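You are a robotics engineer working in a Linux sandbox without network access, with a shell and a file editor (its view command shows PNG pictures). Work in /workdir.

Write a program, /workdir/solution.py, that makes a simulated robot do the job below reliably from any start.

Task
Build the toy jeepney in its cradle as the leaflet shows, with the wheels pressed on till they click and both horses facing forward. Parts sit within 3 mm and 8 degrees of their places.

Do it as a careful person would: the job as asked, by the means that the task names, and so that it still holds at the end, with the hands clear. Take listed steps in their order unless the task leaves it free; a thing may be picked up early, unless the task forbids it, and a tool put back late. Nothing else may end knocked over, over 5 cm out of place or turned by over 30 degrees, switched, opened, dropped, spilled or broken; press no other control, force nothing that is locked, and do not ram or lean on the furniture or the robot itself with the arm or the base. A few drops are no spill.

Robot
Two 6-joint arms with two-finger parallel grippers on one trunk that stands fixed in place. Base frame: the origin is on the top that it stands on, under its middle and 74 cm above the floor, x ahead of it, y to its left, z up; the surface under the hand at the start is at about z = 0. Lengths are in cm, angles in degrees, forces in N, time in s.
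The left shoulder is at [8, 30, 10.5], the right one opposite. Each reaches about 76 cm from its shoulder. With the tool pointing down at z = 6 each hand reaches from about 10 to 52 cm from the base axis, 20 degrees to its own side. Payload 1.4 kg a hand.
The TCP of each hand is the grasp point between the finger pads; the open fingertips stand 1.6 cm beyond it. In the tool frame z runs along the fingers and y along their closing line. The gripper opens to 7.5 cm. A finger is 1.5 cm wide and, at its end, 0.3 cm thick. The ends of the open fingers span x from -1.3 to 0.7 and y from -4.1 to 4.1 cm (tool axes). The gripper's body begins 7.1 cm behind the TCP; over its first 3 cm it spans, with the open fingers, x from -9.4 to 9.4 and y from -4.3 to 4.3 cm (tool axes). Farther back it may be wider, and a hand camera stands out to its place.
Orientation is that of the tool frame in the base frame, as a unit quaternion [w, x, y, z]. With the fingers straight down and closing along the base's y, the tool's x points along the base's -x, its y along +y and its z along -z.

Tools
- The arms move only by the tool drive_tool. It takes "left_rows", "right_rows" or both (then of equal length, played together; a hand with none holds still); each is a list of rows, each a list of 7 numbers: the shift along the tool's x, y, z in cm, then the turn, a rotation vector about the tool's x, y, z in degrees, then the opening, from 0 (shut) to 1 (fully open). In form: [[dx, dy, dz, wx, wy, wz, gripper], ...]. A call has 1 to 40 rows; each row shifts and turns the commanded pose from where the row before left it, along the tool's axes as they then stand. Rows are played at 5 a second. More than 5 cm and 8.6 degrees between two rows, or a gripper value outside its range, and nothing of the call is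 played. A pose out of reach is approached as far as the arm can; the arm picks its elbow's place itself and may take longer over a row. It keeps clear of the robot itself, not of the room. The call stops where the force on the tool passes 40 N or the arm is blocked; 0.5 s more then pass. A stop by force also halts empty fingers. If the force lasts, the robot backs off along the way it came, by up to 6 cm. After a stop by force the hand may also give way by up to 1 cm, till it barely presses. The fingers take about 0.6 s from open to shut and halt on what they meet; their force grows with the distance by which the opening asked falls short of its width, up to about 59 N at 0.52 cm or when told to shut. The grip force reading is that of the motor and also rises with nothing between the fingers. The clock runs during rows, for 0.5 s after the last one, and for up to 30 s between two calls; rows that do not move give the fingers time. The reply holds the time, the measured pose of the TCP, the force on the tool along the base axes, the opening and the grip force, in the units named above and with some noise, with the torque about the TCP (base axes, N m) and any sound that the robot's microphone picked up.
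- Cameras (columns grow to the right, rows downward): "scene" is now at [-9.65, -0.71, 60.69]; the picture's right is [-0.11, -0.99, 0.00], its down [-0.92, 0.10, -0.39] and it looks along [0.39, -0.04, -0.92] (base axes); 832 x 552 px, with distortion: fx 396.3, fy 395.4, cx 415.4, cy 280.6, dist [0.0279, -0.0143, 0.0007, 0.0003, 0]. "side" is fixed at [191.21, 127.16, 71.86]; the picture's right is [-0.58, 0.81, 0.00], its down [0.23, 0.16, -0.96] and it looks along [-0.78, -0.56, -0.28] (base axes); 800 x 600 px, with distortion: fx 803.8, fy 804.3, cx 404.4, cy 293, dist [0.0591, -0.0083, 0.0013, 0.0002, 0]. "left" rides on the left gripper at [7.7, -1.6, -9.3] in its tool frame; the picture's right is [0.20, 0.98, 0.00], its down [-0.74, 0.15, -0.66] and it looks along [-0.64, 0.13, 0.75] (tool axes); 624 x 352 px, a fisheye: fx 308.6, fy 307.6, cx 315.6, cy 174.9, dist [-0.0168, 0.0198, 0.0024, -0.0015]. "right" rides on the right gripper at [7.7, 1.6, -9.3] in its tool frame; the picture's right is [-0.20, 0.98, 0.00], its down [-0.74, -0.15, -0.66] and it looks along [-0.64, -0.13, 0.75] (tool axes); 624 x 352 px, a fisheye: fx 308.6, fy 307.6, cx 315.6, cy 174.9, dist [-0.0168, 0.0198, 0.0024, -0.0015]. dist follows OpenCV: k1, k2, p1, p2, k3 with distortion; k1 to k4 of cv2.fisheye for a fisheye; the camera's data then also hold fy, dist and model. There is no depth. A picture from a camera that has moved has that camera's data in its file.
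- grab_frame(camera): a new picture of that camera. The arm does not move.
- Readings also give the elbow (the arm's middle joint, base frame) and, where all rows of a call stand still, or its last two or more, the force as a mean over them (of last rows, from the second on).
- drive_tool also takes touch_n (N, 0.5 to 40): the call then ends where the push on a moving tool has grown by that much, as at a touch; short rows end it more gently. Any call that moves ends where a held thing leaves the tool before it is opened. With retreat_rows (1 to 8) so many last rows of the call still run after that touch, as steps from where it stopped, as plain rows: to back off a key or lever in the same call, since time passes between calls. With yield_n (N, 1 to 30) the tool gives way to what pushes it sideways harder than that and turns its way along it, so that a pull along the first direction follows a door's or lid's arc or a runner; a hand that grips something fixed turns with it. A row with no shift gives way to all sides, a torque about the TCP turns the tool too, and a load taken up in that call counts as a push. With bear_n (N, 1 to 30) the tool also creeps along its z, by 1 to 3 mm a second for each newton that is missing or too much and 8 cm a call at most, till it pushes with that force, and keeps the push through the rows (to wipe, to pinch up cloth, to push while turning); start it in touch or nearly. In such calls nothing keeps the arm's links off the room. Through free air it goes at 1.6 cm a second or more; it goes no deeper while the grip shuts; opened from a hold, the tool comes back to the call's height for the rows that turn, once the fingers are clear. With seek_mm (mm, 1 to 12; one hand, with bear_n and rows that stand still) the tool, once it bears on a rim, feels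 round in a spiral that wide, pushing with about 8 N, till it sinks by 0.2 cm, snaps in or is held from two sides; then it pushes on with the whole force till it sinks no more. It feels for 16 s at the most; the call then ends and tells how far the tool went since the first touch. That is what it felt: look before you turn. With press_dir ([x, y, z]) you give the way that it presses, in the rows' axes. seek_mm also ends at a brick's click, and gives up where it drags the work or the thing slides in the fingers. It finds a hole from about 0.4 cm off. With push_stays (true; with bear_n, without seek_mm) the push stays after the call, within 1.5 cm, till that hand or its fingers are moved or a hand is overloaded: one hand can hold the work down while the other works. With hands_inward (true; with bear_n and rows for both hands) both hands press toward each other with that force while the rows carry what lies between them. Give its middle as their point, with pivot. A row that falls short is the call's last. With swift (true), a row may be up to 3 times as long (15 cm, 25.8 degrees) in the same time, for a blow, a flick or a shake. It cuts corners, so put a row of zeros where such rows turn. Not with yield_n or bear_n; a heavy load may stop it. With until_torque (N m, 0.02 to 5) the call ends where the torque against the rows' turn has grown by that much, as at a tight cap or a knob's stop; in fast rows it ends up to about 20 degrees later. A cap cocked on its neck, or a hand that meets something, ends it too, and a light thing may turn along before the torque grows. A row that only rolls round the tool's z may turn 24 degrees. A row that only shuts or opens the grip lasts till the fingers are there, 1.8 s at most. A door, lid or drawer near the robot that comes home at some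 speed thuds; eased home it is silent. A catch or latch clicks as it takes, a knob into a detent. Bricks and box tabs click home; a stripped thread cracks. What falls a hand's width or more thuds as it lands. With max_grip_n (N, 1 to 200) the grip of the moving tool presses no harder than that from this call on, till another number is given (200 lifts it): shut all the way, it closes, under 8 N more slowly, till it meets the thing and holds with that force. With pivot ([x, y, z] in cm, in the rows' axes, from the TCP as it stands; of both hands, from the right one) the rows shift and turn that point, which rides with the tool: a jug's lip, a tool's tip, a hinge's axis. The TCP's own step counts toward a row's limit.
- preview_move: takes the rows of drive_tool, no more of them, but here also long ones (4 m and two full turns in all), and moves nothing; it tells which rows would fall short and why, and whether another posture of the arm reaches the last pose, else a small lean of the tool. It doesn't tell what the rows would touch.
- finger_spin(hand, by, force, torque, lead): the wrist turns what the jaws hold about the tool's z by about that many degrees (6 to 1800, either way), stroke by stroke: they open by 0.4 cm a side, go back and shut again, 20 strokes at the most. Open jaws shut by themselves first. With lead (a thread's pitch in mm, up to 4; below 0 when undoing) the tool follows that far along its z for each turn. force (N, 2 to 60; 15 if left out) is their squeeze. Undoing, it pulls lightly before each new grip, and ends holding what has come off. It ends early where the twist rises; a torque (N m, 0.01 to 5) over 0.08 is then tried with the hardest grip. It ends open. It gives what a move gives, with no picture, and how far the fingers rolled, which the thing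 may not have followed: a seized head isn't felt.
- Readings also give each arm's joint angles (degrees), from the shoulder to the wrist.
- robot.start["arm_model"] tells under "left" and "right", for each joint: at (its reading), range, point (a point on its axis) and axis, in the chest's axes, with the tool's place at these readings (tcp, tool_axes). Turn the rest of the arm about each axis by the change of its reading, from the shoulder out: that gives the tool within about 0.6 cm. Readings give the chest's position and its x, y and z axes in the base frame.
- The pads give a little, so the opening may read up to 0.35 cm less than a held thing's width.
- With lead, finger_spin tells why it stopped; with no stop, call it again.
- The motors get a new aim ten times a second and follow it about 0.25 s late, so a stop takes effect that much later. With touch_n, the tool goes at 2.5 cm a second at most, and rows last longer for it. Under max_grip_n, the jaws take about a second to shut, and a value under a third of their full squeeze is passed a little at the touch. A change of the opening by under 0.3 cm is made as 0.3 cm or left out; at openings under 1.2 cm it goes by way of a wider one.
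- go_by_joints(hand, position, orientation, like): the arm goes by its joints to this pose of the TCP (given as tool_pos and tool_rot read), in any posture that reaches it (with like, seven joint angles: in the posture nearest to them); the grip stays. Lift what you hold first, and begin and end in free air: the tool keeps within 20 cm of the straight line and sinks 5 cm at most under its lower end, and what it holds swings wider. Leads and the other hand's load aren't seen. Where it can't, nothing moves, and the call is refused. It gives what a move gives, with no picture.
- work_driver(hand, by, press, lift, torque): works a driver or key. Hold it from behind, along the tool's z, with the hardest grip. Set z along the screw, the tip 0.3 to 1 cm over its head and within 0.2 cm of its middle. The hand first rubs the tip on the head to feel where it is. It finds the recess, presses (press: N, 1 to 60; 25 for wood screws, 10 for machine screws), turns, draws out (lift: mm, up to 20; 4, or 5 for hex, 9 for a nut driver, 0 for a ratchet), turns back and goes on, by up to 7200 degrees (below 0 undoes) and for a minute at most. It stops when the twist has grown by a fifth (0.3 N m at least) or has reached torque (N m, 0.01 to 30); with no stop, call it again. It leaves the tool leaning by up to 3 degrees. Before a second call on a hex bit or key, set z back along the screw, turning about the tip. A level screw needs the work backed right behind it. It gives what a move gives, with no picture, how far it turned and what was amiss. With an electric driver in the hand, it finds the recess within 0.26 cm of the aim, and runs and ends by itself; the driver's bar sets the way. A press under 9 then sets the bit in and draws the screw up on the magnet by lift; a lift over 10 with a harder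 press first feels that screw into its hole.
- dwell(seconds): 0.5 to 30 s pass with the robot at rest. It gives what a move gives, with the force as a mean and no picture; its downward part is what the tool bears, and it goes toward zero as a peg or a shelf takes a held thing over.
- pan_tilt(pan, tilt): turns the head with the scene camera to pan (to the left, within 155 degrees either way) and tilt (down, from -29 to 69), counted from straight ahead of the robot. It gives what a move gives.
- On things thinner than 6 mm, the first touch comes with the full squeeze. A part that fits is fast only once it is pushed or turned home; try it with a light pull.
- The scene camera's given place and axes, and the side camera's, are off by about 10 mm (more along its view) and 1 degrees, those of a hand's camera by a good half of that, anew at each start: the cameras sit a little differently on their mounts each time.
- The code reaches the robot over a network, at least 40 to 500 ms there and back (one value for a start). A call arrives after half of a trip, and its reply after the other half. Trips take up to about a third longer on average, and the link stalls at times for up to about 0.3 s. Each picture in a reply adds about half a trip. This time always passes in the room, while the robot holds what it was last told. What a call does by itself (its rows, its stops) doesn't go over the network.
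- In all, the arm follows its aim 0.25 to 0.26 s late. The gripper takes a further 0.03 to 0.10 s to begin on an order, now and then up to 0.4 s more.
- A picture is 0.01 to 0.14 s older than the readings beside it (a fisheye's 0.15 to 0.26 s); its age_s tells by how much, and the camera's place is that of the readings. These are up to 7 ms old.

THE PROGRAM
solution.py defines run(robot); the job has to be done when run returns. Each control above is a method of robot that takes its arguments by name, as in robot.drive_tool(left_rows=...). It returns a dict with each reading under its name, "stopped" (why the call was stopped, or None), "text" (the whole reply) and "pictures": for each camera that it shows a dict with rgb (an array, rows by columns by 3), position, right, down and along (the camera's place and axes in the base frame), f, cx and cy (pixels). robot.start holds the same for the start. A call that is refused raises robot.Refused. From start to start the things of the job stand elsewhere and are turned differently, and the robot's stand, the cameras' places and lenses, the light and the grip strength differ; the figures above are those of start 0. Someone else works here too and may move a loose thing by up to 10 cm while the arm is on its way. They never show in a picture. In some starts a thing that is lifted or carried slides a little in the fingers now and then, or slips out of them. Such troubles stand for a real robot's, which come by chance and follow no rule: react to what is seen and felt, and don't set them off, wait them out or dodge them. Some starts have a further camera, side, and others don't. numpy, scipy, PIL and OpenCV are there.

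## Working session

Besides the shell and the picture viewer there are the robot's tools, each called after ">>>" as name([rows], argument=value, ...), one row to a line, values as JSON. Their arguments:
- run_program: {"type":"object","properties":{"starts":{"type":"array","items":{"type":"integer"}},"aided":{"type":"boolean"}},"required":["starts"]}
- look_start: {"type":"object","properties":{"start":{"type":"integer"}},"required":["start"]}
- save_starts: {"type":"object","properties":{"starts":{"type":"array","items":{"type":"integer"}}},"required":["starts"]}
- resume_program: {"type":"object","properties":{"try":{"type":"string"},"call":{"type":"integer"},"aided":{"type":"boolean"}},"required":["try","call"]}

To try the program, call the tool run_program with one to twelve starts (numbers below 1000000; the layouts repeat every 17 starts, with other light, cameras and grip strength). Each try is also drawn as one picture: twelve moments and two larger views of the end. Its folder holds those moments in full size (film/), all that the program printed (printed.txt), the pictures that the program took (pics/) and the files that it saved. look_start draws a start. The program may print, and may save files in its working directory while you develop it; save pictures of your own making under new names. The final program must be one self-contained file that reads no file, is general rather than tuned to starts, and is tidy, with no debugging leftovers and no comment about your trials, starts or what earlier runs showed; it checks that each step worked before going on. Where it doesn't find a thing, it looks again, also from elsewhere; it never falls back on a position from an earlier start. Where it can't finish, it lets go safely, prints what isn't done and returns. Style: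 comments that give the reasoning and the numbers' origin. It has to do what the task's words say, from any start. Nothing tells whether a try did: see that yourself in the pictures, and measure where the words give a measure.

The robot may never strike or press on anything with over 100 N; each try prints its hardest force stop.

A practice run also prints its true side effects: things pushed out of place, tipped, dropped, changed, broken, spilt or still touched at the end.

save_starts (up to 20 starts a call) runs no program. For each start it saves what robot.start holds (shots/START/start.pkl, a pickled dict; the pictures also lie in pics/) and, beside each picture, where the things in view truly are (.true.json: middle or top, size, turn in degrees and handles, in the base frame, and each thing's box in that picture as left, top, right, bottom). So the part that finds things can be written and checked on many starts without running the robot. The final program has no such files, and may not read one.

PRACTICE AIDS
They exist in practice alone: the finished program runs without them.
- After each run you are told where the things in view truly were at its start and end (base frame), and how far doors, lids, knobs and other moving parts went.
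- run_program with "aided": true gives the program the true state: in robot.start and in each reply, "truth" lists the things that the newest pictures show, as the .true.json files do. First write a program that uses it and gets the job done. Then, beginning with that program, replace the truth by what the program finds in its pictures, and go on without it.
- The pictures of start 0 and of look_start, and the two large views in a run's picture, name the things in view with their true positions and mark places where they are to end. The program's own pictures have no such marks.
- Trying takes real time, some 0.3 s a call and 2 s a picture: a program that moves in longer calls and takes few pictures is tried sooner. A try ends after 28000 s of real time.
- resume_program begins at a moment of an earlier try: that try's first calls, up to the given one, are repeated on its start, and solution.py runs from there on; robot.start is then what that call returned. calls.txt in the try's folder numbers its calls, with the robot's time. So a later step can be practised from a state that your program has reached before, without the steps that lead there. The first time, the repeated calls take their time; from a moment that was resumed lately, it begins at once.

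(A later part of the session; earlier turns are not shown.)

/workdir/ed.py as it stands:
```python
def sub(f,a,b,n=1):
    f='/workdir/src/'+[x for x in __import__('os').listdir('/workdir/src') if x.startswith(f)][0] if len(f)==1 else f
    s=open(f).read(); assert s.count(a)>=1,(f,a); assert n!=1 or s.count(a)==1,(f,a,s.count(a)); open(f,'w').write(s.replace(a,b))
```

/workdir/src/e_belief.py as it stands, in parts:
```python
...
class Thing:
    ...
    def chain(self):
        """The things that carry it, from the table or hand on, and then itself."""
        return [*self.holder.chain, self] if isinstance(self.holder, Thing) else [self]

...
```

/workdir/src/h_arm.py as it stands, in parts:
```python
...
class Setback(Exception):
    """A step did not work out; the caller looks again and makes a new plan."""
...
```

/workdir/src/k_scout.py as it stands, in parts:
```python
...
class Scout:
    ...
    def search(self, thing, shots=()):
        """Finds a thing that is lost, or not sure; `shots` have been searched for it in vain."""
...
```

```bash
cd /workdir && export OMP_NUM_THREADS=1 OPENBLAS_NUM_THREADS=1 && python - <<'E'
from ed import sub
sub('k','''        """Finds a thing that is lost, or not sure; `shots` have been searched for it in vain."""
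''','''        """Seeks a thing that is lost, or not sure; `shots` have been searched for it in vain."""
''')
sub('k','''                raise Setback(f"the {thing.kind} was not found")
''','''                self.missing.add(thing)
''')
sub('k','''        self.loose = [self.world.add(kind)''','''        self.missing = {self.leaflet}       # not worth another search until they are needed
        self.loose = [self.world.add(kind)''')
sub('k','''            if not sure[thing] and thing is not self.leaflet:''','''            if not sure[thing] and thing not in self.missing:''')
sub('l','''            for thing in self.world.things:
                if thing is not self.leaflet and (thing.lost or not thing.placed):
                    self.search(thing)
''','''            self.take_stock(part.chain + seat.holder.chain)
''')
sub('l','''    def advance(self, part, seat):''','''    def take_stock(self, needed):
        for thing in self.world.things:
            if not thing.known and all(link.known for link in thing.chain[:-1]):
                if thing in needed or thing not in self.missing:
                    self.search(thing)
                if thing in needed and not thing.known:
                    raise Setback(f"the {thing.kind} was not found")

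    def advance(self, part, seat):''')
E
(timeout 550 python fake.py 5 "steps=[4,5,7,10,11]" 2>&1 | tail -5 | cut -c1-500) & (timeout 550 python fake.py 2 "steps=[4,5,7]" 2>&1 | tail -5 | cut -c1-500); wait
```

```text
4 bench Setback('it took too many moves')
2 MISSING wheel,wheel,bench,panel,horse,wheel,wheel,panel,horse,windscreen,roof,sign 210s robot 273s rss 300MB 226:HIT bonnet -0.2
7 bonnet Setback('it took too many moves')
5 MISSING wheel,wheel,panel,horse,wheel,wheel,panel,horse,windscreen,bonnet 215s robot 617s rss 303MB 177:HIT bench -0.8 | 254:HIT bonnet -0.4 | 284:HIT bonnet -0.5 | 313:HIT bonnet -0.5 | 343:HIT bonnet -0.4 | 371:HIT bonnet -0.4 | 401:HIT bonnet -0.4 | 430:HIT bonnet -0.5 | 459:HIT bonnet -0.4 | 488:HIT bonnet -0.4 | 517:HIT bonnet -0.4
```

```bash
cd /workdir && grep -n "drag\|SETB\|MOVE\|SIM\|CHECK" /tmp/fk/5/log.txt | cut -c1-170 | head -40; grep -n "drag\|SETB\|MOVE\|SIM\|CHECK" /tmp/fk/2/log.txt | cut -c1-170 | head -30; awk '/CHECKPOINT 7/,0' /tmp/fk/5/log.txt | head -24 | cut -c1-200
```

```text
105:CHECKPOINT 4 call 71
106:  71  167.0   1.0m    drag 70.17 47.54 2.43 -4.48 -6.63 0.00 5.39 -1.32 2.43 2.20 0.84 -0.15
114:   SIM HIT bench -0.8
122:  84  191.5   1.4m MOVE bench left cost 12.6 grip -0.75 0.00 2.15 | 0.0 130.0 0.0 skew 16 0 -10 to chassis
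147:CHECKPOINT 5 call 102
148: 102  218.5   1.5m MOVE bench left cost 1.5 grip -0.25 0.00 2.52 | 0.0 170.0 0.0 skew 0 0 0 to chassis
173:CHECKPOINT 7 call 120
174: 120  242.9   1.7m    drag 76.14 48.53 1.62 -9.02 4.32 0.00 -3.01 6.17 1.62 -1.37 -2.24 1.67
182:   SIM HIT bonnet -0.4
190: 133  275.2   1.9m    drag 76.10 48.53 1.62 -9.02 4.32 0.00 -3.00 6.18 1.62 -1.37 -2.24 1.67
198:   SIM HIT bonnet -0.5
206: 146  304.7   2.1m    drag 76.10 48.53 1.62 -9.02 4.32 0.00 -3.01 6.17 1.62 -1.37 -2.24 1.67
214:   SIM HIT bonnet -0.5
222: 159  334.4   2.2m    drag 76.10 48.53 1.61 -9.02 4.32 0.00 -3.00 6.18 1.62 -1.37 -2.24 1.67
230:   SIM HIT bonnet -0.4
238: 172  364.1   2.3m    drag 76.10 48.52 1.61 -9.02 4.32 0.00 -3.00 6.18 1.62 -1.37 -2.24 1.67
245:   SIM HIT bonnet -0.4
253: 184  392.7   2.4m    drag 76.10 48.52 1.62 -9.02 4.32 0.00 -3.00 6.17 1.62 -1.37 -2.24 1.67
261:   SIM HIT bonnet -0.4
269: 197  422.4   2.6m    drag 76.09 48.52 1.62 -9.02 4.32 0.00 -3.01 6.17 1.62 -1.37 -2.24 1.67
276:   SIM HIT bonnet -0.5
284: 209  450.8   2.7m    drag 76.11 48.52 1.62 -9.02 4.32 0.00 -3.00 6.18 1.62 -1.37 -2.24 1.67
292:   SIM HIT bonnet -0.4
300: 222  480.3   2.8m    drag 76.10 48.52 1.61 -9.02 4.32 0.00 -2.99 6.18 1.62 -1.37 -2.24 1.67
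307:   SIM HIT bonnet -0.4
315: 234  508.7   2.9m    drag 76.11 48.52 1.61 -9.02 4.32 0.00 -3.00 6.17 1.62 -1.37 -2.24 1.67
323:   SIM HIT bonnet -0.4
333:CHECKPOINT 10 call 242
340: 247  538.2   3.0m MOVE roof left cost 1.1 grip 0.90 0.00 2.96 | 0.0 160.0 0.0 skew 0 0 0 to chassis
363:CHECKPOINT 11 call 263
379: 273  589.0   3.4m MOVE sign left cost 2.8 grip -0.25 0.00 2.57 | 0.0 170.0 0.0 skew 0 0 0 to roof
46:CHECKPOINT 4 call 23
47:  23   32.6   0.7m    drag 77.51 21.63 2.97 -5.79 -3.93 0.00 5.00 1.65 2.97 0.06 2.37 -1.20
59:  33   48.6   1.0m    drag 77.53 21.63 2.96 -5.79 -3.93 0.00 4.99 1.66 2.97 0.06 2.37 -1.20
72:  44   65.1   1.2m    drag 77.54 21.63 2.96 -5.79 -3.93 0.00 5.00 1.65 2.97 0.06 2.37 -1.20
85:  55   81.6   1.5m    drag 77.54 21.64 2.96 -5.79 -3.93 0.00 5.00 1.64 2.97 0.06 2.37 -1.20
98:  66   98.1   1.7m    drag 77.55 21.64 2.96 -5.79 -3.93 0.00 4.99 1.66 2.97 0.06 2.37 -1.20
110:  76  113.5   1.9m    drag 77.54 21.64 2.96 -5.79 -3.93 0.00 4.99 1.66 2.97 0.06 2.37 -1.20
123:  87  130.0   2.1m    drag 77.57 21.64 2.96 -5.79 -3.93 0.00 4.99 1.66 2.97 0.06 2.37 -1.20
136:  98  146.5   2.3m    drag 77.57 21.63 2.96 -5.79 -3.93 0.00 4.99 1.67 2.97 0.06 2.37 -1.20
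148: 108  161.9   2.6m    drag 77.55 21.65 2.96 -5.79 -3.94 0.00 5.00 1.65 2.97 0.06 2.37 -1.20
161: 119  178.4   2.8m    drag 77.56 21.64 2.96 -5.79 -3.93 0.00 4.99 1.65 2.97 0.06 2.37 -1.20
178:CHECKPOINT 5 call 127
183: 130  194.9   2.9m MOVE bench left cost 2.1 grip -0.40 0.00 2.46 | 0.0 160.0 -0.0 skew 0 0 0 to chassis
206:CHECKPOINT 7 call 146
207: 146  218.1   3.2m MOVE bonnet left cost 17.2 grip 2.75 0.00 2.80 | 163.1 0.0 -76.1 skew -16 0 10 to table
214:   SIM HIT bonnet -0.2
227: 162  240.7   3.3m MOVE bonnet left cost 0.4 grip -0.10 0.00 3.10 | 0.0 180.0 0.0 skew 0 0 0 to chassis
CHECKPOINT 7 call 120
 120  242.9   1.7m    drag 76.14 48.53 1.62 -9.02 4.32 0.00 -3.01 6.17 1.62 -1.37 -2.24 1.67
 121  248.3   1.7m l rows 21  lag 0.00 0.03 0.02 | -0.2 0.1 -0.1 F 0 0 0 w 4.0  
 122  248.3   1.8m   look hand 1.02/0.1/623, bonnet 0.95/0.4/609 || true -1.5 49.2 2.0 yaw 188 err -0.03 0.00 0.00
 123  250.1   1.8m l rows 3  lag -0.06 0.01 -0.02 | 0.1 0.1 -0.1 F 0 0 0 w 0.0  
 124  250.1   1.8m   look hand 1.00/0.0/415, bonnet 0.94/0.1/462 || true -1.5 49.2 2.0 yaw 188 err -0.03 0.00 0.00
 125  252.1   1.8m l rows 4  lag 0.02 -0.00 -0.06 | 0.0 -0.0 0.1 F 0 0 0 w 0.0  
 126  252.1   1.8m   look hand 0.98/0.1/399, bonnet 0.90/0.6/223 || true -1.5 49.2 2.0 yaw 188 err -0.03 -0.00 0.00
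 127  253.7   1.8m l rows 2  lag -0.02 0.03 -0.04 | 0.2 -0.1 -0.0 F 0 0 0 w 0.0  
   SIM HIT bonnet -0.4
 128  259.6   1.8m l rows 26  lag 0.04 0.01 -0.01 | -0.0 -0.0 -0.0 F 0 0 0 w 0.0  
 129  260.9   1.8m l rows 3  lag 0.01 0.00 0.02 | -0.0 -0.1 0.1 F 0 0 0 w 0.0  
 130  268.2   1.8m l rows 33  lag 0.04 -0.01 -0.02 | -0.0 0.1 -0.1 F 0 0 0 w 7.5  
 131  268.2   1.8m   look hand 1.04/0.1/861 
 131  268.2   1.8m   fit bonnet 78 55 142 0.93/13.3
 132  275.2   1.8m l rows 29  lag 0.04 0.00 0.00 | -0.0 -0.1 -0.0 F 0 0 0 w 7.5  
 133  275.2   1.8m   look bonnet 0.95/0.1/365, hand 1.05/0.1/875, bonnet 0.92/0.3/434, left board 0.89/0.1/146 || true -1.5 49.2 2.0 yaw 188 err -0.05 -0.03 -0.00
 133  275.2   1.9m    drag 76.10 48.53 1.62 -9.02 4.32 0.00 -3.00 6.18 1.62 -1.37 -2.24 1.67
 134  277.8   1.9m l rows 7  lag 0.04 0.00 -0.01 | -0.0 0.1 0.0 F 0 0 0 w 4.0  
 135  277.8   1.9m   look bonnet 0.93/0.2/368, hand 1.02/0.1/612, bonnet 0.96/0.3/602 || true -1.5 49.2 2.0 yaw 188 err -0.04 -0.02 -0.00
 136  279.6   1.9m l rows 3  lag 0.02 -0.03 -0.00 | 0.3 -0.0 0.0 F 0 0 0 w 0.0  
 137  279.6   1.9m   look hand 0.99/0.0/415, bonnet 0.93/0.2/465 || true -1.5 49.2 2.0 yaw 188 err -0.04 -0.02 -0.00
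 138  281.6   1.9m l rows 4  lag -0.02 -0.01 -0.04 | 0.1 0.2 -0.1 F 0 0 0 w 0.0  
 139  281.6   1.9m   look hand 0.98/0.1/404, bonnet 0.90/0.6/223 || true -1.5 49.2 2.0 yaw 188 err -0.04 -0.03 -0.00
```

```bash
cd /workdir && rm -f STOP && cp -r src src_012 && grep -v ' rows ' /tmp/fk/5/log.txt | sed -n 27,42p | cut -c1-200
```

```text
  21   23.4   0.5m   look hand 1.01/1.5/873, hand 1.01/0.2/762, hand 0.99/0.2/874, hand 1.00/0.1/774, chassis 0.73/1.0/651, chassis 0.82/0.5/599, chassis 0.79/0.6/437, chassis 0.86/0.7/178, left board
  21   23.4   0.5m   fit sign 20 9 31 0.82/6.0
  24   34.5   0.5m   look sign 0.94/1.6/182, hand 0.85/1.8/846, chassis 0.76/1.8/527, right board 0.91/0.8/775, roof 0.89/0.4/245 || true -8.5 -23.2 2.1 yaw -101 err -0.05 -0.21 -0.40
  24   34.5   0.5m   fit sign 23 9 53 0.00/-0.0
  27   43.2   0.5m   look hand 1.00/0.1/840, chassis 0.85/1.2/888, right board 0.86/0.5/681 
  27   43.2   0.5m   fit sign 21 9 32 0.92/6.3
  30   51.7   0.6m   look sign 0.94/1.5/102, hand 0.99/0.3/819, chassis 0.84/0.3/659, right board 0.94/1.0/859, roof 1.01/0.2/121 || true -8.5 -23.2 2.1 yaw -101 err 0.14 0.05 -0.40
  30   51.7   0.6m   fit sign 22 11 46 0.00/-0.0
  33   60.2   0.6m   look hand 1.00/0.1/834, chassis 0.86/0.5/336, right board 0.95/0.5/724, roof 0.88/0.5/1135 
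  33   60.2   0.6m   fit sign 22 11 31 0.00/-0.0
  35   63.0   0.6m   look hand 0.90/0.1/789, chassis 0.80/0.4/1341, right board 0.94/0.2/414 
  37   66.0   0.6m   look hand 0.99/0.1/848, chassis 0.92/0.4/74, right board 0.90/0.4/445 
  37   66.0   0.6m   fit sign 20 9 160 0.00/-0.0
  39   71.8   0.6m   look hand 0.98/0.0/703, roof 0.93/0.4/753 
  41   76.6   0.7m   look hand 1.01/0.1/850, chassis 0.82/0.3/760, left board 0.84/0.7/329, right board 0.87/0.3/301 
  41   76.6   0.7m   fit sign 21 7 32 0.94/5.6
```

>>> run_program(starts=[17,18,19,20,21,22,25,26,30,31,33,37], aided=true)

```text
start 17: the program ran to its end; ended at 415 s after 209 calls; force stops 1, the hardest at 42 N; side effects: none; picture: runs/012_start17/film.png
truly, at the start (base frame, cm): side panel middle [37.3, 23.8, 3.9], turned -50.0 degrees; toy horse middle [46.6, 14.0, 2.6], turned 40.0 degrees; toy bench middle [60.1, 12.7, 1.1], turned 65.0 degrees; side panel middle [8.5, -16.2, 3.9], turned -42.0 degrees; toy horse middle [18.1, -25.6, 2.6], turned -132.0 degrees; toy bench middle [59.3, 21.9, 1.1], turned -135.0 degrees; windscreen middle [40.7, 9.0, 3.9], turned -50.0 degrees; toy bonnet middle [39.5, 42.0, 2.0], turned -93.0 degrees; toy roof middle [-9.7, -25.1, 1.5], turned -150.0 degrees; route sign middle [36.2, 4.0, 1.3], turned -144.0 degrees; toy wheel middle [28.4, 21.9, 3.0], turned -50.0 degrees; toy wheel middle [33.9, 15.4, 3.0], turned -50.0 degrees; toy wheel middle [10.6, -7.3, 3.0], turned 138.0 degrees; toy wheel middle [17.0, -13.0, 3.0], turned 138.0 degrees; parts board middle [36.8, 18.1, 0.8], turned -140.0 degrees; jeepney leaflet middle [43.5, -23.8, 13.3], turned -134.0 degrees
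truly, at the end (base frame, cm): side panel middle [34.5, -1.1, 7.9], turned -45.0 degrees; toy horse middle [46.6, 13.9, 2.6], turned 40.0 degrees; toy bench middle [60.1, 12.7, 1.1], turned 65.0 degrees; side panel middle [29.5, -6.2, 7.9], turned -45.0 degrees; toy horse middle [18.1, -25.6, 2.6], turned -132.0 degrees; toy bench middle [59.3, 21.9, 1.1], turned -135.0 degrees; windscreen middle [26.0, 2.3, 7.9], turned -45.0 degrees; toy bonnet middle [39.5, 42.0, 2.0], turned -93.0 degrees; toy roof middle [31.4, -3.0, 11.9], turned -44.0 degrees; route sign middle [26.3, 1.9, 12.9], turned 136.0 degrees; toy wheel middle [28.4, 21.8, 3.0], turned -50.0 degrees; toy wheel middle [33.9, 15.4, 3.0], turned -50.0 degrees; toy wheel middle [10.6, -7.3, 3.0], turned 138.0 degrees; toy wheel middle [17.0, -13.0, 3.0], turned 138.0 degrees; jeepney chassis middle [29.0, -0.7, 3.8], turned -45.0 degrees; parts board middle [36.8, 18.1, 0.8], turned -140.0 degrees

start 18: the program ran to its end; ended at 630 s after 300 calls; force stops 0; side effects: none; picture: runs/012_start18/film.png
truly, at the start (base frame, cm): side panel middle [18.8, 52.6, 3.9], turned 5.0 degrees; toy horse middle [32.2, 54.4, 2.6], turned 95.0 degrees; toy bench middle [13.6, 68.1, 1.1], turned -70.0 degrees; side panel middle [24.0, 11.0, 3.9], turned -3.0 degrees; toy horse middle [37.4, 9.6, 2.6], turned -93.0 degrees; toy bench middle [23.0, 74.3, 1.1], turned -66.0 degrees; windscreen middle [32.8, 46.7, 3.9], turned 5.0 degrees; toy bonnet middle [38.5, 79.7, 2.0], turned 34.0 degrees; toy roof middle [43.7, -4.7, 1.5], turned 92.0 degrees; route sign middle [36.9, 26.4, 1.3], turned 100.0 degrees; toy wheel middle [15.2, 44.2, 3.0], turned 5.0 degrees; toy wheel middle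 [23.7, 45.0, 3.0], turned 5.0 degrees; toy wheel middle [20.1, 19.2, 3.0], turned 177.0 degrees; toy wheel middle [28.6, 18.8, 3.0], turned 177.0 degrees; jeepney chassis middle [31.1, 35.0, 3.8], turned 0.0 degrees; jeepney leaflet middle [60.1, 36.3, 13.3], turned -92.0 degrees
truly, at the end (base frame, cm): side panel middle [35.3, 38.6, 7.9], turned 0.0 degrees; toy horse middle [20.4, 36.7, 10.0], turned 0.0 degrees; toy bench middle [36.8, 36.9, 5.9], turned -180.0 degrees; side panel middle [35.3, 31.5, 7.9], turned 0.0 degrees; toy horse middle [20.4, 33.4, 10.0], turned 0.0 degrees; toy bench middle [36.8, 33.1, 5.9], turned 180.0 degrees; windscreen middle [26.7, 35.0, 7.9], turned 0.0 degrees; toy bonnet middle [22.3, 35.1, 6.8], turned 0.0 degrees; toy roof middle [34.3, 35.1, 11.9], turned -1.0 degrees; route sign middle [27.2, 35.2, 12.9], turned 179.0 degrees; toy wheel middle [15.2, 44.3, 3.0], turned 5.0 degrees; toy wheel middle [23.7, 45.0, 3.0], turned 5.0 degrees; toy wheel middle [19.9, 19.3, 3.0], turned 177.0 degrees; toy wheel middle [28.4, 18.8, 3.0], turned 177.0 degrees; jeepney chassis middle [31.1, 35.0, 3.8], turned 0.0 degrees; parts board middle [23.1, 48.9, 0.8], turned -85.0 degrees

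start 19: the program ran to its end; ended at 591 s after 285 calls; force stops 0; side effects: none; picture: runs/012_start19/film.png
truly, at the start (base frame, cm): side panel middle [54.2, 37.0, 3.9], turned -44.0 degrees; toy horse middle [64.5, 28.2, 2.6], turned 46.0 degrees; toy bench middle [56.9, 12.0, 1.1], turned 158.0 degrees; side panel middle [21.6, 2.3, 3.9], turned -43.0 degrees; toy horse middle [31.0, -7.4, 2.6], turned -133.0 degrees; toy bench middle [76.0, 17.6, 1.1], turned -127.0 degrees; windscreen middle [59.2, 22.6, 3.9], turned -44.0 degrees; toy bonnet middle [74.8, 37.4, 2.0], turned 136.0 degrees; toy roof middle [18.6, -16.8, 1.5], turned -79.0 degrees; route sign middle [45.2, 25.2, 1.3], turned 67.0 degrees; toy wheel middle [45.6, 34.1, 3.0], turned -43.0 degrees; toy wheel middle [51.8, 28.3, 3.0], turned -43.0 degrees; toy wheel middle [23.9, 11.1, 3.0], turned 137.0 degrees; toy wheel middle [30.1, 5.3, 3.0], turned 137.0 degrees; jeepney chassis middle [43.2, 13.4, 3.8], turned -45.0 degrees; parts board middle [54.4, 31.3, 0.8], turned -134.0 degrees
truly, at the end (base frame, cm): side panel middle [54.3, 36.9, 3.9], turned -44.0 degrees; toy horse middle [36.9, 21.9, 10.0], turned -45.0 degrees; toy bench middle [45.9, 8.0, 5.9], turned 135.0 degrees; side panel middle [21.6, 2.2, 3.9], turned -43.0 degrees; toy horse middle [34.6, 19.7, 10.0], turned -45.0 degrees; toy bench middle [73.4, 12.2, 1.1], turned -124.0 degrees; windscreen middle [59.2, 22.6, 3.9], turned -44.0 degrees; toy bonnet middle [37.1, 19.4, 6.8], turned -45.0 degrees; toy roof middle [18.6, -16.8, 1.5], turned -79.0 degrees; route sign middle [45.2, 25.2, 1.3], turned 67.0 degrees; toy wheel middle [45.6, 34.1, 3.0], turned -44.0 degrees; toy wheel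 middle [51.8, 28.2, 3.0], turned -44.0 degrees; toy wheel middle [23.9, 11.0, 3.0], turned 137.0 degrees; toy wheel middle [30.1, 5.3, 3.0], turned 137.0 degrees; jeepney chassis middle [43.2, 13.3, 3.8], turned -45.0 degrees; parts board middle [54.4, 31.3, 0.8], turned -134.0 degrees
5 bench Setback('it took too many moves')

start 20: the program ran to its end; ended at 422 s after 207 calls; force stops 0; side effects: none; picture: runs/012_start20/film.png
truly, at the start (base frame, cm): side panel middle [58.2, 33.5, 3.9], turned -55.0 degrees; toy horse middle [66.6, 22.9, 2.6], turned 35.0 degrees; toy bench middle [79.4, 28.9, 1.1], turned -64.0 degrees; side panel middle [24.1, 1.7, 3.9], turned -45.0 degrees; toy horse middle [33.2, -8.3, 2.6], turned -135.0 degrees; toy bench middle [79.2, 47.6, 1.1], turned 165.0 degrees; windscreen middle [60.3, 18.4, 3.9], turned -55.0 degrees; toy bonnet middle [42.8, 55.9, 2.0], turned -21.0 degrees; toy roof middle [26.3, -17.3, 1.5], turned 121.0 degrees; route sign middle [33.5, 28.8, 1.3], turned -151.0 degrees; toy wheel middle [49.2, 32.3, 3.0], turned -55.0 degrees; toy wheel middle [54.1, 25.4, 3.0], turned -55.0 degrees; toy wheel middle [26.8, 10.4, 3.0], turned 135.0 degrees; toy wheel middle [32.8, 4.4, 3.0], turned 135.0 degrees; jeepney chassis middle [46.7, 16.9, 3.8], turned -45.0 degrees; parts board middle [57.3, 27.9, 0.8], turned -145.0 degrees
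truly, at the end (base frame, cm): side panel middle [60.6, 34.0, 3.9], turned -62.0 degrees; toy horse middle [40.4, 25.5, 10.0], turned -46.0 degrees; toy bench middle [49.5, 11.4, 5.9], turned -45.0 degrees; side panel middle [24.1, 1.8, 3.9], turned -45.0 degrees; toy horse middle [38.1, 23.3, 10.0], turned -46.0 degrees; toy bench middle [52.2, 14.2, 5.9], turned 135.0 degrees; windscreen middle [60.5, 17.9, 3.9], turned -62.0 degrees; toy bonnet middle [40.6, 23.0, 6.8], turned -46.0 degrees; toy roof middle [26.3, -17.3, 1.5], turned 121.0 degrees; route sign middle [33.5, 28.8, 1.3], turned -151.0 degrees; toy wheel middle [48.5, 33.9, 1.8], turned -169.0 degrees; toy wheel middle [55.0, 26.8, 3.0], turned 44.0 degrees; toy wheel middle [26.7, 10.5, 3.0], turned 135.0 degrees; toy wheel middle [32.7, 4.5, 3.0], turned 135.0 degrees; jeepney chassis middle [46.8, 16.9, 3.8], turned -45.0 degrees; parts board middle [29.7, 1.8, 0.8], turned -135.0 degrees

start 21: the program ran to its end; ended at 425 s after 207 calls; force stops 0; side effects: none; picture: runs/012_start21/film.png
truly, at the start (base frame, cm): side panel middle [55.0, 45.1, 3.9], turned -45.0 degrees; toy horse middle [65.0, 36.1, 2.6], turned 45.0 degrees; toy bench middle [54.7, 23.9, 1.1], turned 114.0 degrees; side panel middle [25.9, 4.1, 3.9], turned -27.0 degrees; toy horse middle [37.6, -2.7, 2.6], turned -117.0 degrees; toy bench middle [66.4, 46.4, 1.1], turned 149.0 degrees; windscreen middle [59.6, 30.6, 3.9], turned -45.0 degrees; toy bonnet middle [56.1, 61.3, 2.0], turned 63.0 degrees; toy roof middle [16.4, -8.4, 1.5], turned -51.0 degrees; route sign middle [41.9, 9.8, 1.8], turned -58.0 degrees; toy wheel middle [46.3, 42.5, 3.0], turned -45.0 degrees; toy wheel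 middle [52.3, 36.5, 3.0], turned -45.0 degrees; toy wheel middle [25.8, 13.2, 3.0], turned 153.0 degrees; toy wheel middle [33.3, 9.3, 3.0], turned 153.0 degrees; parts board middle [31.3, 5.8, 0.8], turned -117.0 degrees; jeepney leaflet middle [59.7, -2.1, 13.3], turned -133.0 degrees
truly, at the end (base frame, cm): side panel middle [48.7, 20.0, 7.9], turned -45.0 degrees; toy horse middle [65.0, 36.1, 2.6], turned 45.0 degrees; toy bench middle [54.7, 23.9, 1.1], turned 114.0 degrees; side panel middle [43.7, 15.1, 7.9], turned -45.0 degrees; toy horse middle [37.6, -2.7, 2.6], turned -117.0 degrees; toy bench middle [66.4, 46.4, 1.1], turned 149.0 degrees; windscreen middle [40.1, 23.6, 7.9], turned -45.0 degrees; toy bonnet middle [56.1, 61.3, 2.0], turned 63.0 degrees; toy roof middle [45.6, 18.3, 11.9], turned -45.0 degrees; route sign middle [40.6, 23.3, 12.9], turned -45.0 degrees; toy wheel middle [46.3, 42.6, 3.0], turned -45.0 degrees; toy wheel middle [52.3, 36.5, 3.0], turned -45.0 degrees; toy wheel middle [25.8, 13.2, 3.0], turned 153.0 degrees; toy wheel middle [33.3, 9.3, 3.0], turned 153.0 degrees; jeepney chassis middle [43.2, 20.5, 3.8], turned -45.0 degrees; parts board middle [31.3, 5.8, 0.8], turned -117.0 degrees
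4 bench Setback('the bench cannot be reached')

start 22: the program ran to its end; ended at 519 s after 270 calls; force stops 0; side effects: none; picture: runs/012_start22/film.png
truly, at the start (base frame, cm): side panel middle [51.8, 39.0, 3.9], turned -48.0 degrees; toy horse middle [61.3, 29.4, 2.6], turned 42.0 degrees; toy bench middle [36.6, 60.5, 1.1], turned -164.0 degrees; side panel middle [17.2, 9.4, 3.9], turned -46.0 degrees; toy horse middle [26.1, -0.8, 2.6], turned -136.0 degrees; toy bench middle [68.2, 43.1, 1.1], turned 90.0 degrees; windscreen middle [55.6, 24.3, 3.9], turned -48.0 degrees; toy bonnet middle [76.9, 56.3, 2.0], turned 143.0 degrees; toy roof middle [11.8, -11.7, 1.5], turned 21.0 degrees; route sign middle [20.8, 10.0, 2.1], turned -146.0 degrees; toy wheel middle [43.0, 36.9, 3.0], turned -48.0 degrees; toy wheel middle [48.6, 30.5, 3.0], turned -48.0 degrees; toy wheel middle [20.0, 18.0, 3.0], turned 134.0 degrees; toy wheel middle [25.9, 11.9, 3.0], turned 134.0 degrees; jeepney leaflet middle [61.1, 1.2, 13.3], turned -134.0 degrees; parts board middle [22.9, 9.3, 0.8], turned -136.0 degrees
truly, at the end (base frame, cm): side panel middle [48.7, 20.0, 7.9], turned -45.0 degrees; toy horse middle [61.3, 29.4, 2.6], turned 42.0 degrees; toy bench middle [36.6, 60.5, 1.1], turned -164.0 degrees; side panel middle [43.7, 14.9, 7.9], turned -45.0 degrees; toy horse middle [26.1, -0.8, 2.6], turned -136.0 degrees; toy bench middle [68.2, 43.1, 1.1], turned 90.0 degrees; windscreen middle [40.2, 23.5, 7.9], turned -45.0 degrees; toy bonnet middle [37.1, 26.6, 6.8], turned -45.0 degrees; toy roof middle [45.7, 18.0, 11.9], turned -45.0 degrees; route sign middle [40.7, 23.0, 12.9], turned -44.0 degrees; toy wheel middle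 [43.0, 36.9, 3.0], turned -48.0 degrees; toy wheel middle [48.6, 30.5, 3.0], turned -48.0 degrees; toy wheel middle [20.0, 18.0, 3.0], turned 134.0 degrees; toy wheel middle [25.9, 11.9, 3.0], turned 134.0 degrees; jeepney chassis middle [43.2, 20.4, 3.8], turned -45.0 degrees; parts board middle [51.5, 33.3, 0.8], turned -138.0 degrees

start 25: the program ran to its end; ended at 297 s after 159 calls; force stops 0; side effects: none; picture: runs/012_start25/film.png
truly, at the start (base frame, cm): side panel middle [58.0, 28.7, 3.9], turned -44.0 degrees; toy horse middle [68.3, 19.9, 2.6], turned 46.0 degrees; toy bench middle [68.1, 33.3, 1.1], turned 158.0 degrees; side panel middle [23.4, 2.5, 3.9], turned -56.0 degrees; toy horse middle [30.4, -9.0, 2.6], turned -146.0 degrees; toy bench middle [69.9, 48.1, 1.1], turned 2.0 degrees; windscreen middle [63.0, 14.3, 3.9], turned -44.0 degrees; toy bonnet middle [52.3, 53.6, 2.0], turned -52.0 degrees; toy roof middle [21.1, -23.9, 1.5], turned -36.0 degrees; route sign middle [14.3, -9.9, 1.3], turned -122.0 degrees; toy wheel middle [49.4, 25.9, 3.0], turned -43.0 degrees; toy wheel middle [55.5, 20.0, 3.0], turned -43.0 degrees; toy wheel middle [27.6, 10.6, 3.0], turned 124.0 degrees; toy wheel middle [32.4, 3.5, 3.0], turned 124.0 degrees; jeepney chassis middle [43.2, 13.4, 3.8], turned -45.0 degrees; parts board middle [58.1, 23.1, 0.8], turned -134.0 degrees
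truly, at the end (base frame, cm): side panel middle [48.7, 13.0, 7.9], turned -45.0 degrees; toy horse middle [36.8, 22.1, 10.0], turned -45.0 degrees; toy bench middle [68.1, 33.3, 1.1], turned 158.0 degrees; side panel middle [43.6, 7.9, 7.9], turned -45.0 degrees; toy horse middle [34.5, 19.8, 10.0], turned -46.0 degrees; toy bench middle [69.9, 48.1, 1.1], turned 2.0 degrees; windscreen middle [40.1, 16.4, 7.9], turned -45.0 degrees; toy bonnet middle [37.0, 19.5, 6.8], turned -45.0 degrees; toy roof middle [21.1, -23.9, 1.5], turned -36.0 degrees; route sign middle [14.3, -9.9, 1.3], turned -122.0 degrees; toy wheel middle [49.5, 27.8, 1.5], turned -154.0 degrees; toy wheel middle [58.1, 19.6, 1.5], turned -16.0 degrees; toy wheel middle [27.6, 10.5, 3.0], turned 125.0 degrees; toy wheel middle [32.5, 3.5, 3.0], turned 125.0 degrees; jeepney chassis middle [43.2, 13.4, 3.8], turned -45.0 degrees; parts board middle [61.8, 25.3, 0.8], turned -136.0 degrees

start 26: the program ran to its end; ended at 393 s after 186 calls; force stops 0; side effects: none; picture: runs/012_start26/film.png
truly, at the start (base frame, cm): side panel middle [53.4, 43.2, 3.9], turned -45.0 degrees; toy horse middle [63.5, 34.2, 2.6], turned 45.0 degrees; toy bench middle [61.0, 49.3, 1.1], turned -24.0 degrees; side panel middle [25.4, 7.4, 3.9], turned -26.0 degrees; toy horse middle [37.2, 0.7, 2.6], turned -116.0 degrees; toy bench middle [54.1, 21.7, 1.1], turned -42.0 degrees; windscreen middle [58.1, 28.7, 3.9], turned -45.0 degrees; toy bonnet middle [76.1, 41.0, 2.0], turned 29.0 degrees; toy roof middle [20.1, -15.9, 1.5], turned 46.0 degrees; route sign middle [15.5, 1.8, 1.3], turned 7.0 degrees; toy wheel middle [44.7, 40.5, 3.0], turned -45.0 degrees; toy wheel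 middle [50.8, 34.6, 3.0], turned -45.0 degrees; toy wheel middle [25.1, 16.4, 3.0], turned 154.0 degrees; toy wheel middle [32.7, 12.7, 3.0], turned 154.0 degrees; parts board middle [30.8, 9.2, 0.8], turned -116.0 degrees; jeepney leaflet middle [63.1, -1.8, 13.3], turned -137.0 degrees
truly, at the end (base frame, cm): side panel middle [53.4, 43.2, 3.9], turned -45.0 degrees; toy horse middle [36.8, 29.0, 10.0], turned -45.0 degrees; toy bench middle [48.7, 17.7, 5.9], turned -45.0 degrees; side panel middle [25.5, 7.3, 3.9], turned -26.0 degrees; toy horse middle [34.6, 26.8, 10.0], turned -45.0 degrees; toy bench middle [45.8, 15.0, 5.9], turned -45.0 degrees; windscreen middle [58.1, 28.7, 3.9], turned -45.0 degrees; toy bonnet middle [37.1, 26.5, 6.8], turned -45.0 degrees; toy roof middle [20.1, -15.9, 1.5], turned 46.0 degrees; route sign middle [15.5, 1.8, 1.3], turned 7.0 degrees; toy wheel middle [44.8, 40.5, 3.0], turned -45.0 degrees; toy wheel middle [50.8, 34.5, 3.0], turned -45.0 degrees; toy wheel middle [25.2, 16.4, 3.0], turned 154.0 degrees; toy wheel middle [32.8, 12.6, 3.0], turned 154.0 degrees; jeepney chassis middle [43.2, 20.4, 3.8], turned -45.0 degrees; parts board middle [30.8, 9.1, 0.8], turned -116.0 degrees

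start 30: the program ran to its end; ended at 423 s after 205 calls; force stops 0; side effects: none; picture: runs/012_start30/film.png
truly, at the start (base frame, cm): side panel middle [50.8, 49.5, 3.9], turned -50.0 degrees; toy horse middle [60.0, 39.5, 2.6], turned 40.0 degrees; toy bench middle [65.9, 28.3, 1.1], turned -46.0 degrees; side panel middle [21.8, 11.1, 3.9], turned -39.0 degrees; toy horse middle [31.8, 2.0, 2.6], turned -129.0 degrees; toy bench middle [73.9, 51.6, 1.1], turned -48.0 degrees; windscreen middle [54.0, 34.6, 3.9], turned -50.0 degrees; toy bonnet middle [61.9, 51.9, 2.0], turned -129.0 degrees; toy roof middle [20.8, -14.3, 1.5], turned -141.0 degrees; route sign middle [25.7, 24.4, 0.4], turned 152.0 degrees; toy wheel middle [41.9, 47.6, 3.0], turned -50.0 degrees; toy wheel middle [47.3, 41.1, 3.0], turned -50.0 degrees; toy wheel middle [23.6, 20.0, 3.0], turned 141.0 degrees; toy wheel middle [30.1, 14.7, 3.0], turned 141.0 degrees; parts board middle [50.3, 43.8, 0.8], turned -140.0 degrees; jeepney leaflet middle [62.1, -0.9, 13.3], turned -140.0 degrees
truly, at the end (base frame, cm): side panel middle [48.7, 20.0, 7.9], turned -45.0 degrees; toy horse middle [60.2, 39.7, 2.6], turned 40.0 degrees; toy bench middle [48.6, 17.8, 5.9], turned -45.0 degrees; side panel middle [43.7, 15.0, 7.9], turned -45.0 degrees; toy horse middle [31.8, 2.0, 2.6], turned -129.0 degrees; toy bench middle [45.9, 15.1, 5.9], turned 135.0 degrees; windscreen middle [54.3, 34.7, 3.9], turned -49.0 degrees; toy bonnet middle [58.6, 52.6, 2.0], turned -128.0 degrees; toy roof middle [45.4, 18.3, 11.9], turned -45.0 degrees; route sign middle [25.7, 24.4, 0.4], turned 152.0 degrees; toy wheel middle [42.0, 47.6, 3.0], turned -50.0 degrees;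 toy wheel middle [47.5, 41.1, 3.0], turned -50.0 degrees; toy wheel middle [23.6, 20.0, 3.0], turned 141.0 degrees; toy wheel middle [30.2, 14.6, 3.0], turned 141.0 degrees; jeepney chassis middle [43.2, 20.5, 3.8], turned -45.0 degrees; parts board middle [27.5, 11.7, 0.8], turned -129.0 degrees
11 sign Setback('the sign cannot be reached')

start 31: the program ran to its end; ended at 596 s after 368 calls; force stops 0; side effects: jeep bonnet is still touched; picture: runs/012_start31/film.png
truly, at the start (base frame, cm): side panel middle [45.5, 20.0, 3.9], turned -42.0 degrees; toy horse middle [56.0, 11.5, 2.6], turned 48.0 degrees; toy bench middle [42.0, 34.7, 1.1], turned 108.0 degrees; side panel middle [12.4, -13.2, 3.9], turned -51.0 degrees; toy horse middle [20.3, -24.2, 2.6], turned -141.0 degrees; toy bench middle [74.8, 18.1, 1.1], turned 46.0 degrees; windscreen middle [50.8, 5.8, 3.9], turned -42.0 degrees; toy bonnet middle [55.2, 37.7, 2.0], turned -130.0 degrees; toy roof middle [-9.0, -22.3, 1.5], turned -127.0 degrees; toy wheel middle [36.9, 16.9, 3.0], turned -42.0 degrees; toy wheel middle [43.3, 11.2, 3.0], turned -42.0 degrees; toy wheel middle [16.0, -4.9, 3.0], turned 129.0 degrees; toy wheel middle [21.3, -11.5, 3.0], turned 129.0 degrees; parts board middle [45.8, 14.3, 0.8], turned -132.0 degrees; jeepney chassis middle [29.1, -0.8, 3.8], turned -45.0 degrees; parts board middle [18.0, -13.8, 0.8], turned -141.0 degrees
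truly, at the end (base frame, cm): side panel middle [45.5, 20.0, 3.9], turned -42.0 degrees; toy horse middle [56.0, 11.5, 2.6], turned 48.0 degrees; toy bench middle [34.5, -3.4, 5.9], turned 135.0 degrees; side panel middle [12.4, -13.2, 3.9], turned -51.0 degrees; toy bench middle [31.8, -6.1, 5.9], turned -45.0 degrees; windscreen middle [26.0, 2.3, 7.9], turned -44.0 degrees; toy bonnet middle [55.2, 37.7, 2.0], turned -130.0 degrees; toy roof middle [-9.0, -22.3, 1.5], turned -127.0 degrees; route sign middle [5.2, 8.2, 1.3], turned 6.0 degrees; toy wheel middle [37.0, 16.9, 3.0], turned -42.0 degrees; toy wheel middle [43.3, 11.2, 3.0], turned -42.0 degrees; toy wheel middle [16.0, -4.9, 3.0], turned 129.0 degrees; toy wheel middle [21.3, -11.5, 3.0], turned 129.0 degrees; parts board middle [45.8, 14.4, 0.8], turned -132.0 degrees
time up

start 33: the program ran to its end; ended at 560 s after 339 calls; force stops 0; side effects: none; picture: runs/012_start33/film.png
truly, at the start (base frame, cm): side panel middle [56.3, 33.2, 3.9], turned -50.0 degrees; toy horse middle [65.5, 23.3, 2.6], turned 40.0 degrees; toy bench middle [61.4, 42.3, 1.1], turned 113.0 degrees; side panel middle [14.6, 5.5, 3.9], turned -29.0 degrees; toy horse middle [26.1, -1.7, 2.6], turned -119.0 degrees; toy bench middle [80.7, 30.8, 1.1], turned 3.0 degrees; windscreen middle [59.7, 18.3, 3.9], turned -50.0 degrees; toy bonnet middle [68.6, 51.9, 2.0], turned 37.0 degrees; toy roof middle [24.4, -22.9, 1.5], turned 77.0 degrees; route sign middle [60.6, 8.7, 1.3], turned -35.0 degrees; toy wheel middle [47.4, 31.3, 3.0], turned -50.0 degrees; toy wheel middle [52.9, 24.8, 3.0], turned -50.0 degrees; toy wheel middle [14.8, 14.6, 3.0], turned 151.0 degrees; toy wheel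 middle [22.2, 10.5, 3.0], turned 151.0 degrees; jeepney chassis middle [43.2, 13.4, 3.8], turned -45.0 degrees; parts board middle [55.8, 27.5, 0.8], turned -140.0 degrees
truly, at the end (base frame, cm): side panel middle [56.2, 33.2, 3.9], turned -50.0 degrees; toy horse middle [36.8, 22.1, 10.0], turned -46.0 degrees; toy bench middle [46.0, 8.0, 5.9], turned -45.0 degrees; side panel middle [14.6, 5.5, 3.9], turned -29.0 degrees; toy horse middle [26.1, -1.7, 2.6], turned -119.0 degrees; toy bench middle [48.7, 10.7, 5.9], turned -44.0 degrees; windscreen middle [59.5, 18.3, 3.9], turned -50.0 degrees; toy bonnet middle [37.1, 19.6, 6.8], turned -45.0 degrees; toy roof middle [24.4, -22.9, 1.5], turned 77.0 degrees; route sign middle [60.6, 8.7, 1.3], turned -35.0 degrees; toy wheel middle [47.3, 31.3, 3.0], turned -50.0 degrees; toy wheel middle [52.8, 24.8, 3.0], turned -50.0 degrees; toy wheel middle [14.8, 14.6, 3.0], turned 151.0 degrees; toy wheel middle [22.2, 10.5, 3.0], turned 151.0 degrees; jeepney chassis middle [43.3, 13.3, 3.8], turned -45.0 degrees; parts board middle [55.7, 27.5, 0.8], turned -140.0 degrees

start 37: the program ran to its end; ended at 880 s after 272 calls; force stops 1, the hardest at 53 N; side effects: none; picture: runs/012_start37/film.png
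truly, at the start (base frame, cm): side panel middle [58.2, 33.5, 3.9], turned -55.0 degrees; toy horse middle [66.6, 22.9, 2.6], turned 35.0 degrees; toy bench middle [79.4, 28.9, 1.1], turned -64.0 degrees; side panel middle [24.1, 1.7, 3.9], turned -45.0 degrees; toy horse middle [33.2, -8.3, 2.6], turned -135.0 degrees; toy bench middle [79.2, 47.6, 1.1], turned 165.0 degrees; windscreen middle [60.3, 18.4, 3.9], turned -55.0 degrees; toy bonnet middle [42.8, 55.9, 2.0], turned -21.0 degrees; toy roof middle [26.3, -17.3, 1.5], turned 121.0 degrees; route sign middle [33.5, 28.8, 1.3], turned -151.0 degrees; toy wheel middle [49.2, 32.3, 3.0], turned -55.0 degrees; toy wheel middle [54.1, 25.4, 3.0], turned -55.0 degrees; toy wheel middle [26.8, 10.4, 3.0], turned 135.0 degrees; toy wheel middle [32.8, 4.4, 3.0], turned 135.0 degrees; jeepney chassis middle [46.7, 16.9, 3.8], turned -45.0 degrees; parts board middle [57.3, 27.9, 0.8], turned -145.0 degrees
truly, at the end (base frame, cm): side panel middle [27.9, 40.2, 3.1], turned 73.0 degrees; toy horse middle [37.9, 44.3, 0.4], turned 39.0 degrees; toy bench middle [79.4, 28.9, 1.1], turned -64.0 degrees; side panel middle [24.1, 1.7, 3.9], turned -45.0 degrees; toy horse middle [33.2, -8.3, 2.6], turned -135.0 degrees; toy bench middle [79.2, 47.6, 1.1], turned 165.0 degrees; windscreen middle [59.9, 18.1, 3.9], turned -56.0 degrees; toy bonnet middle [40.6, 23.1, 6.8], turned -45.0 degrees; toy roof middle [26.3, -17.3, 1.5], turned 121.0 degrees; route sign middle [33.5, 28.8, 1.3], turned -151.0 degrees; toy wheel middle [49.0, 32.3, 3.0], turned -57.0 degrees; toy wheel middle [53.8, 25.1, 3.0], turned -56.0 degrees; toy wheel middle [26.8, 10.4, 3.0], turned 135.0 degrees; toy wheel middle [32.8, 4.4,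 3.0], turned 135.0 degrees
time up
```

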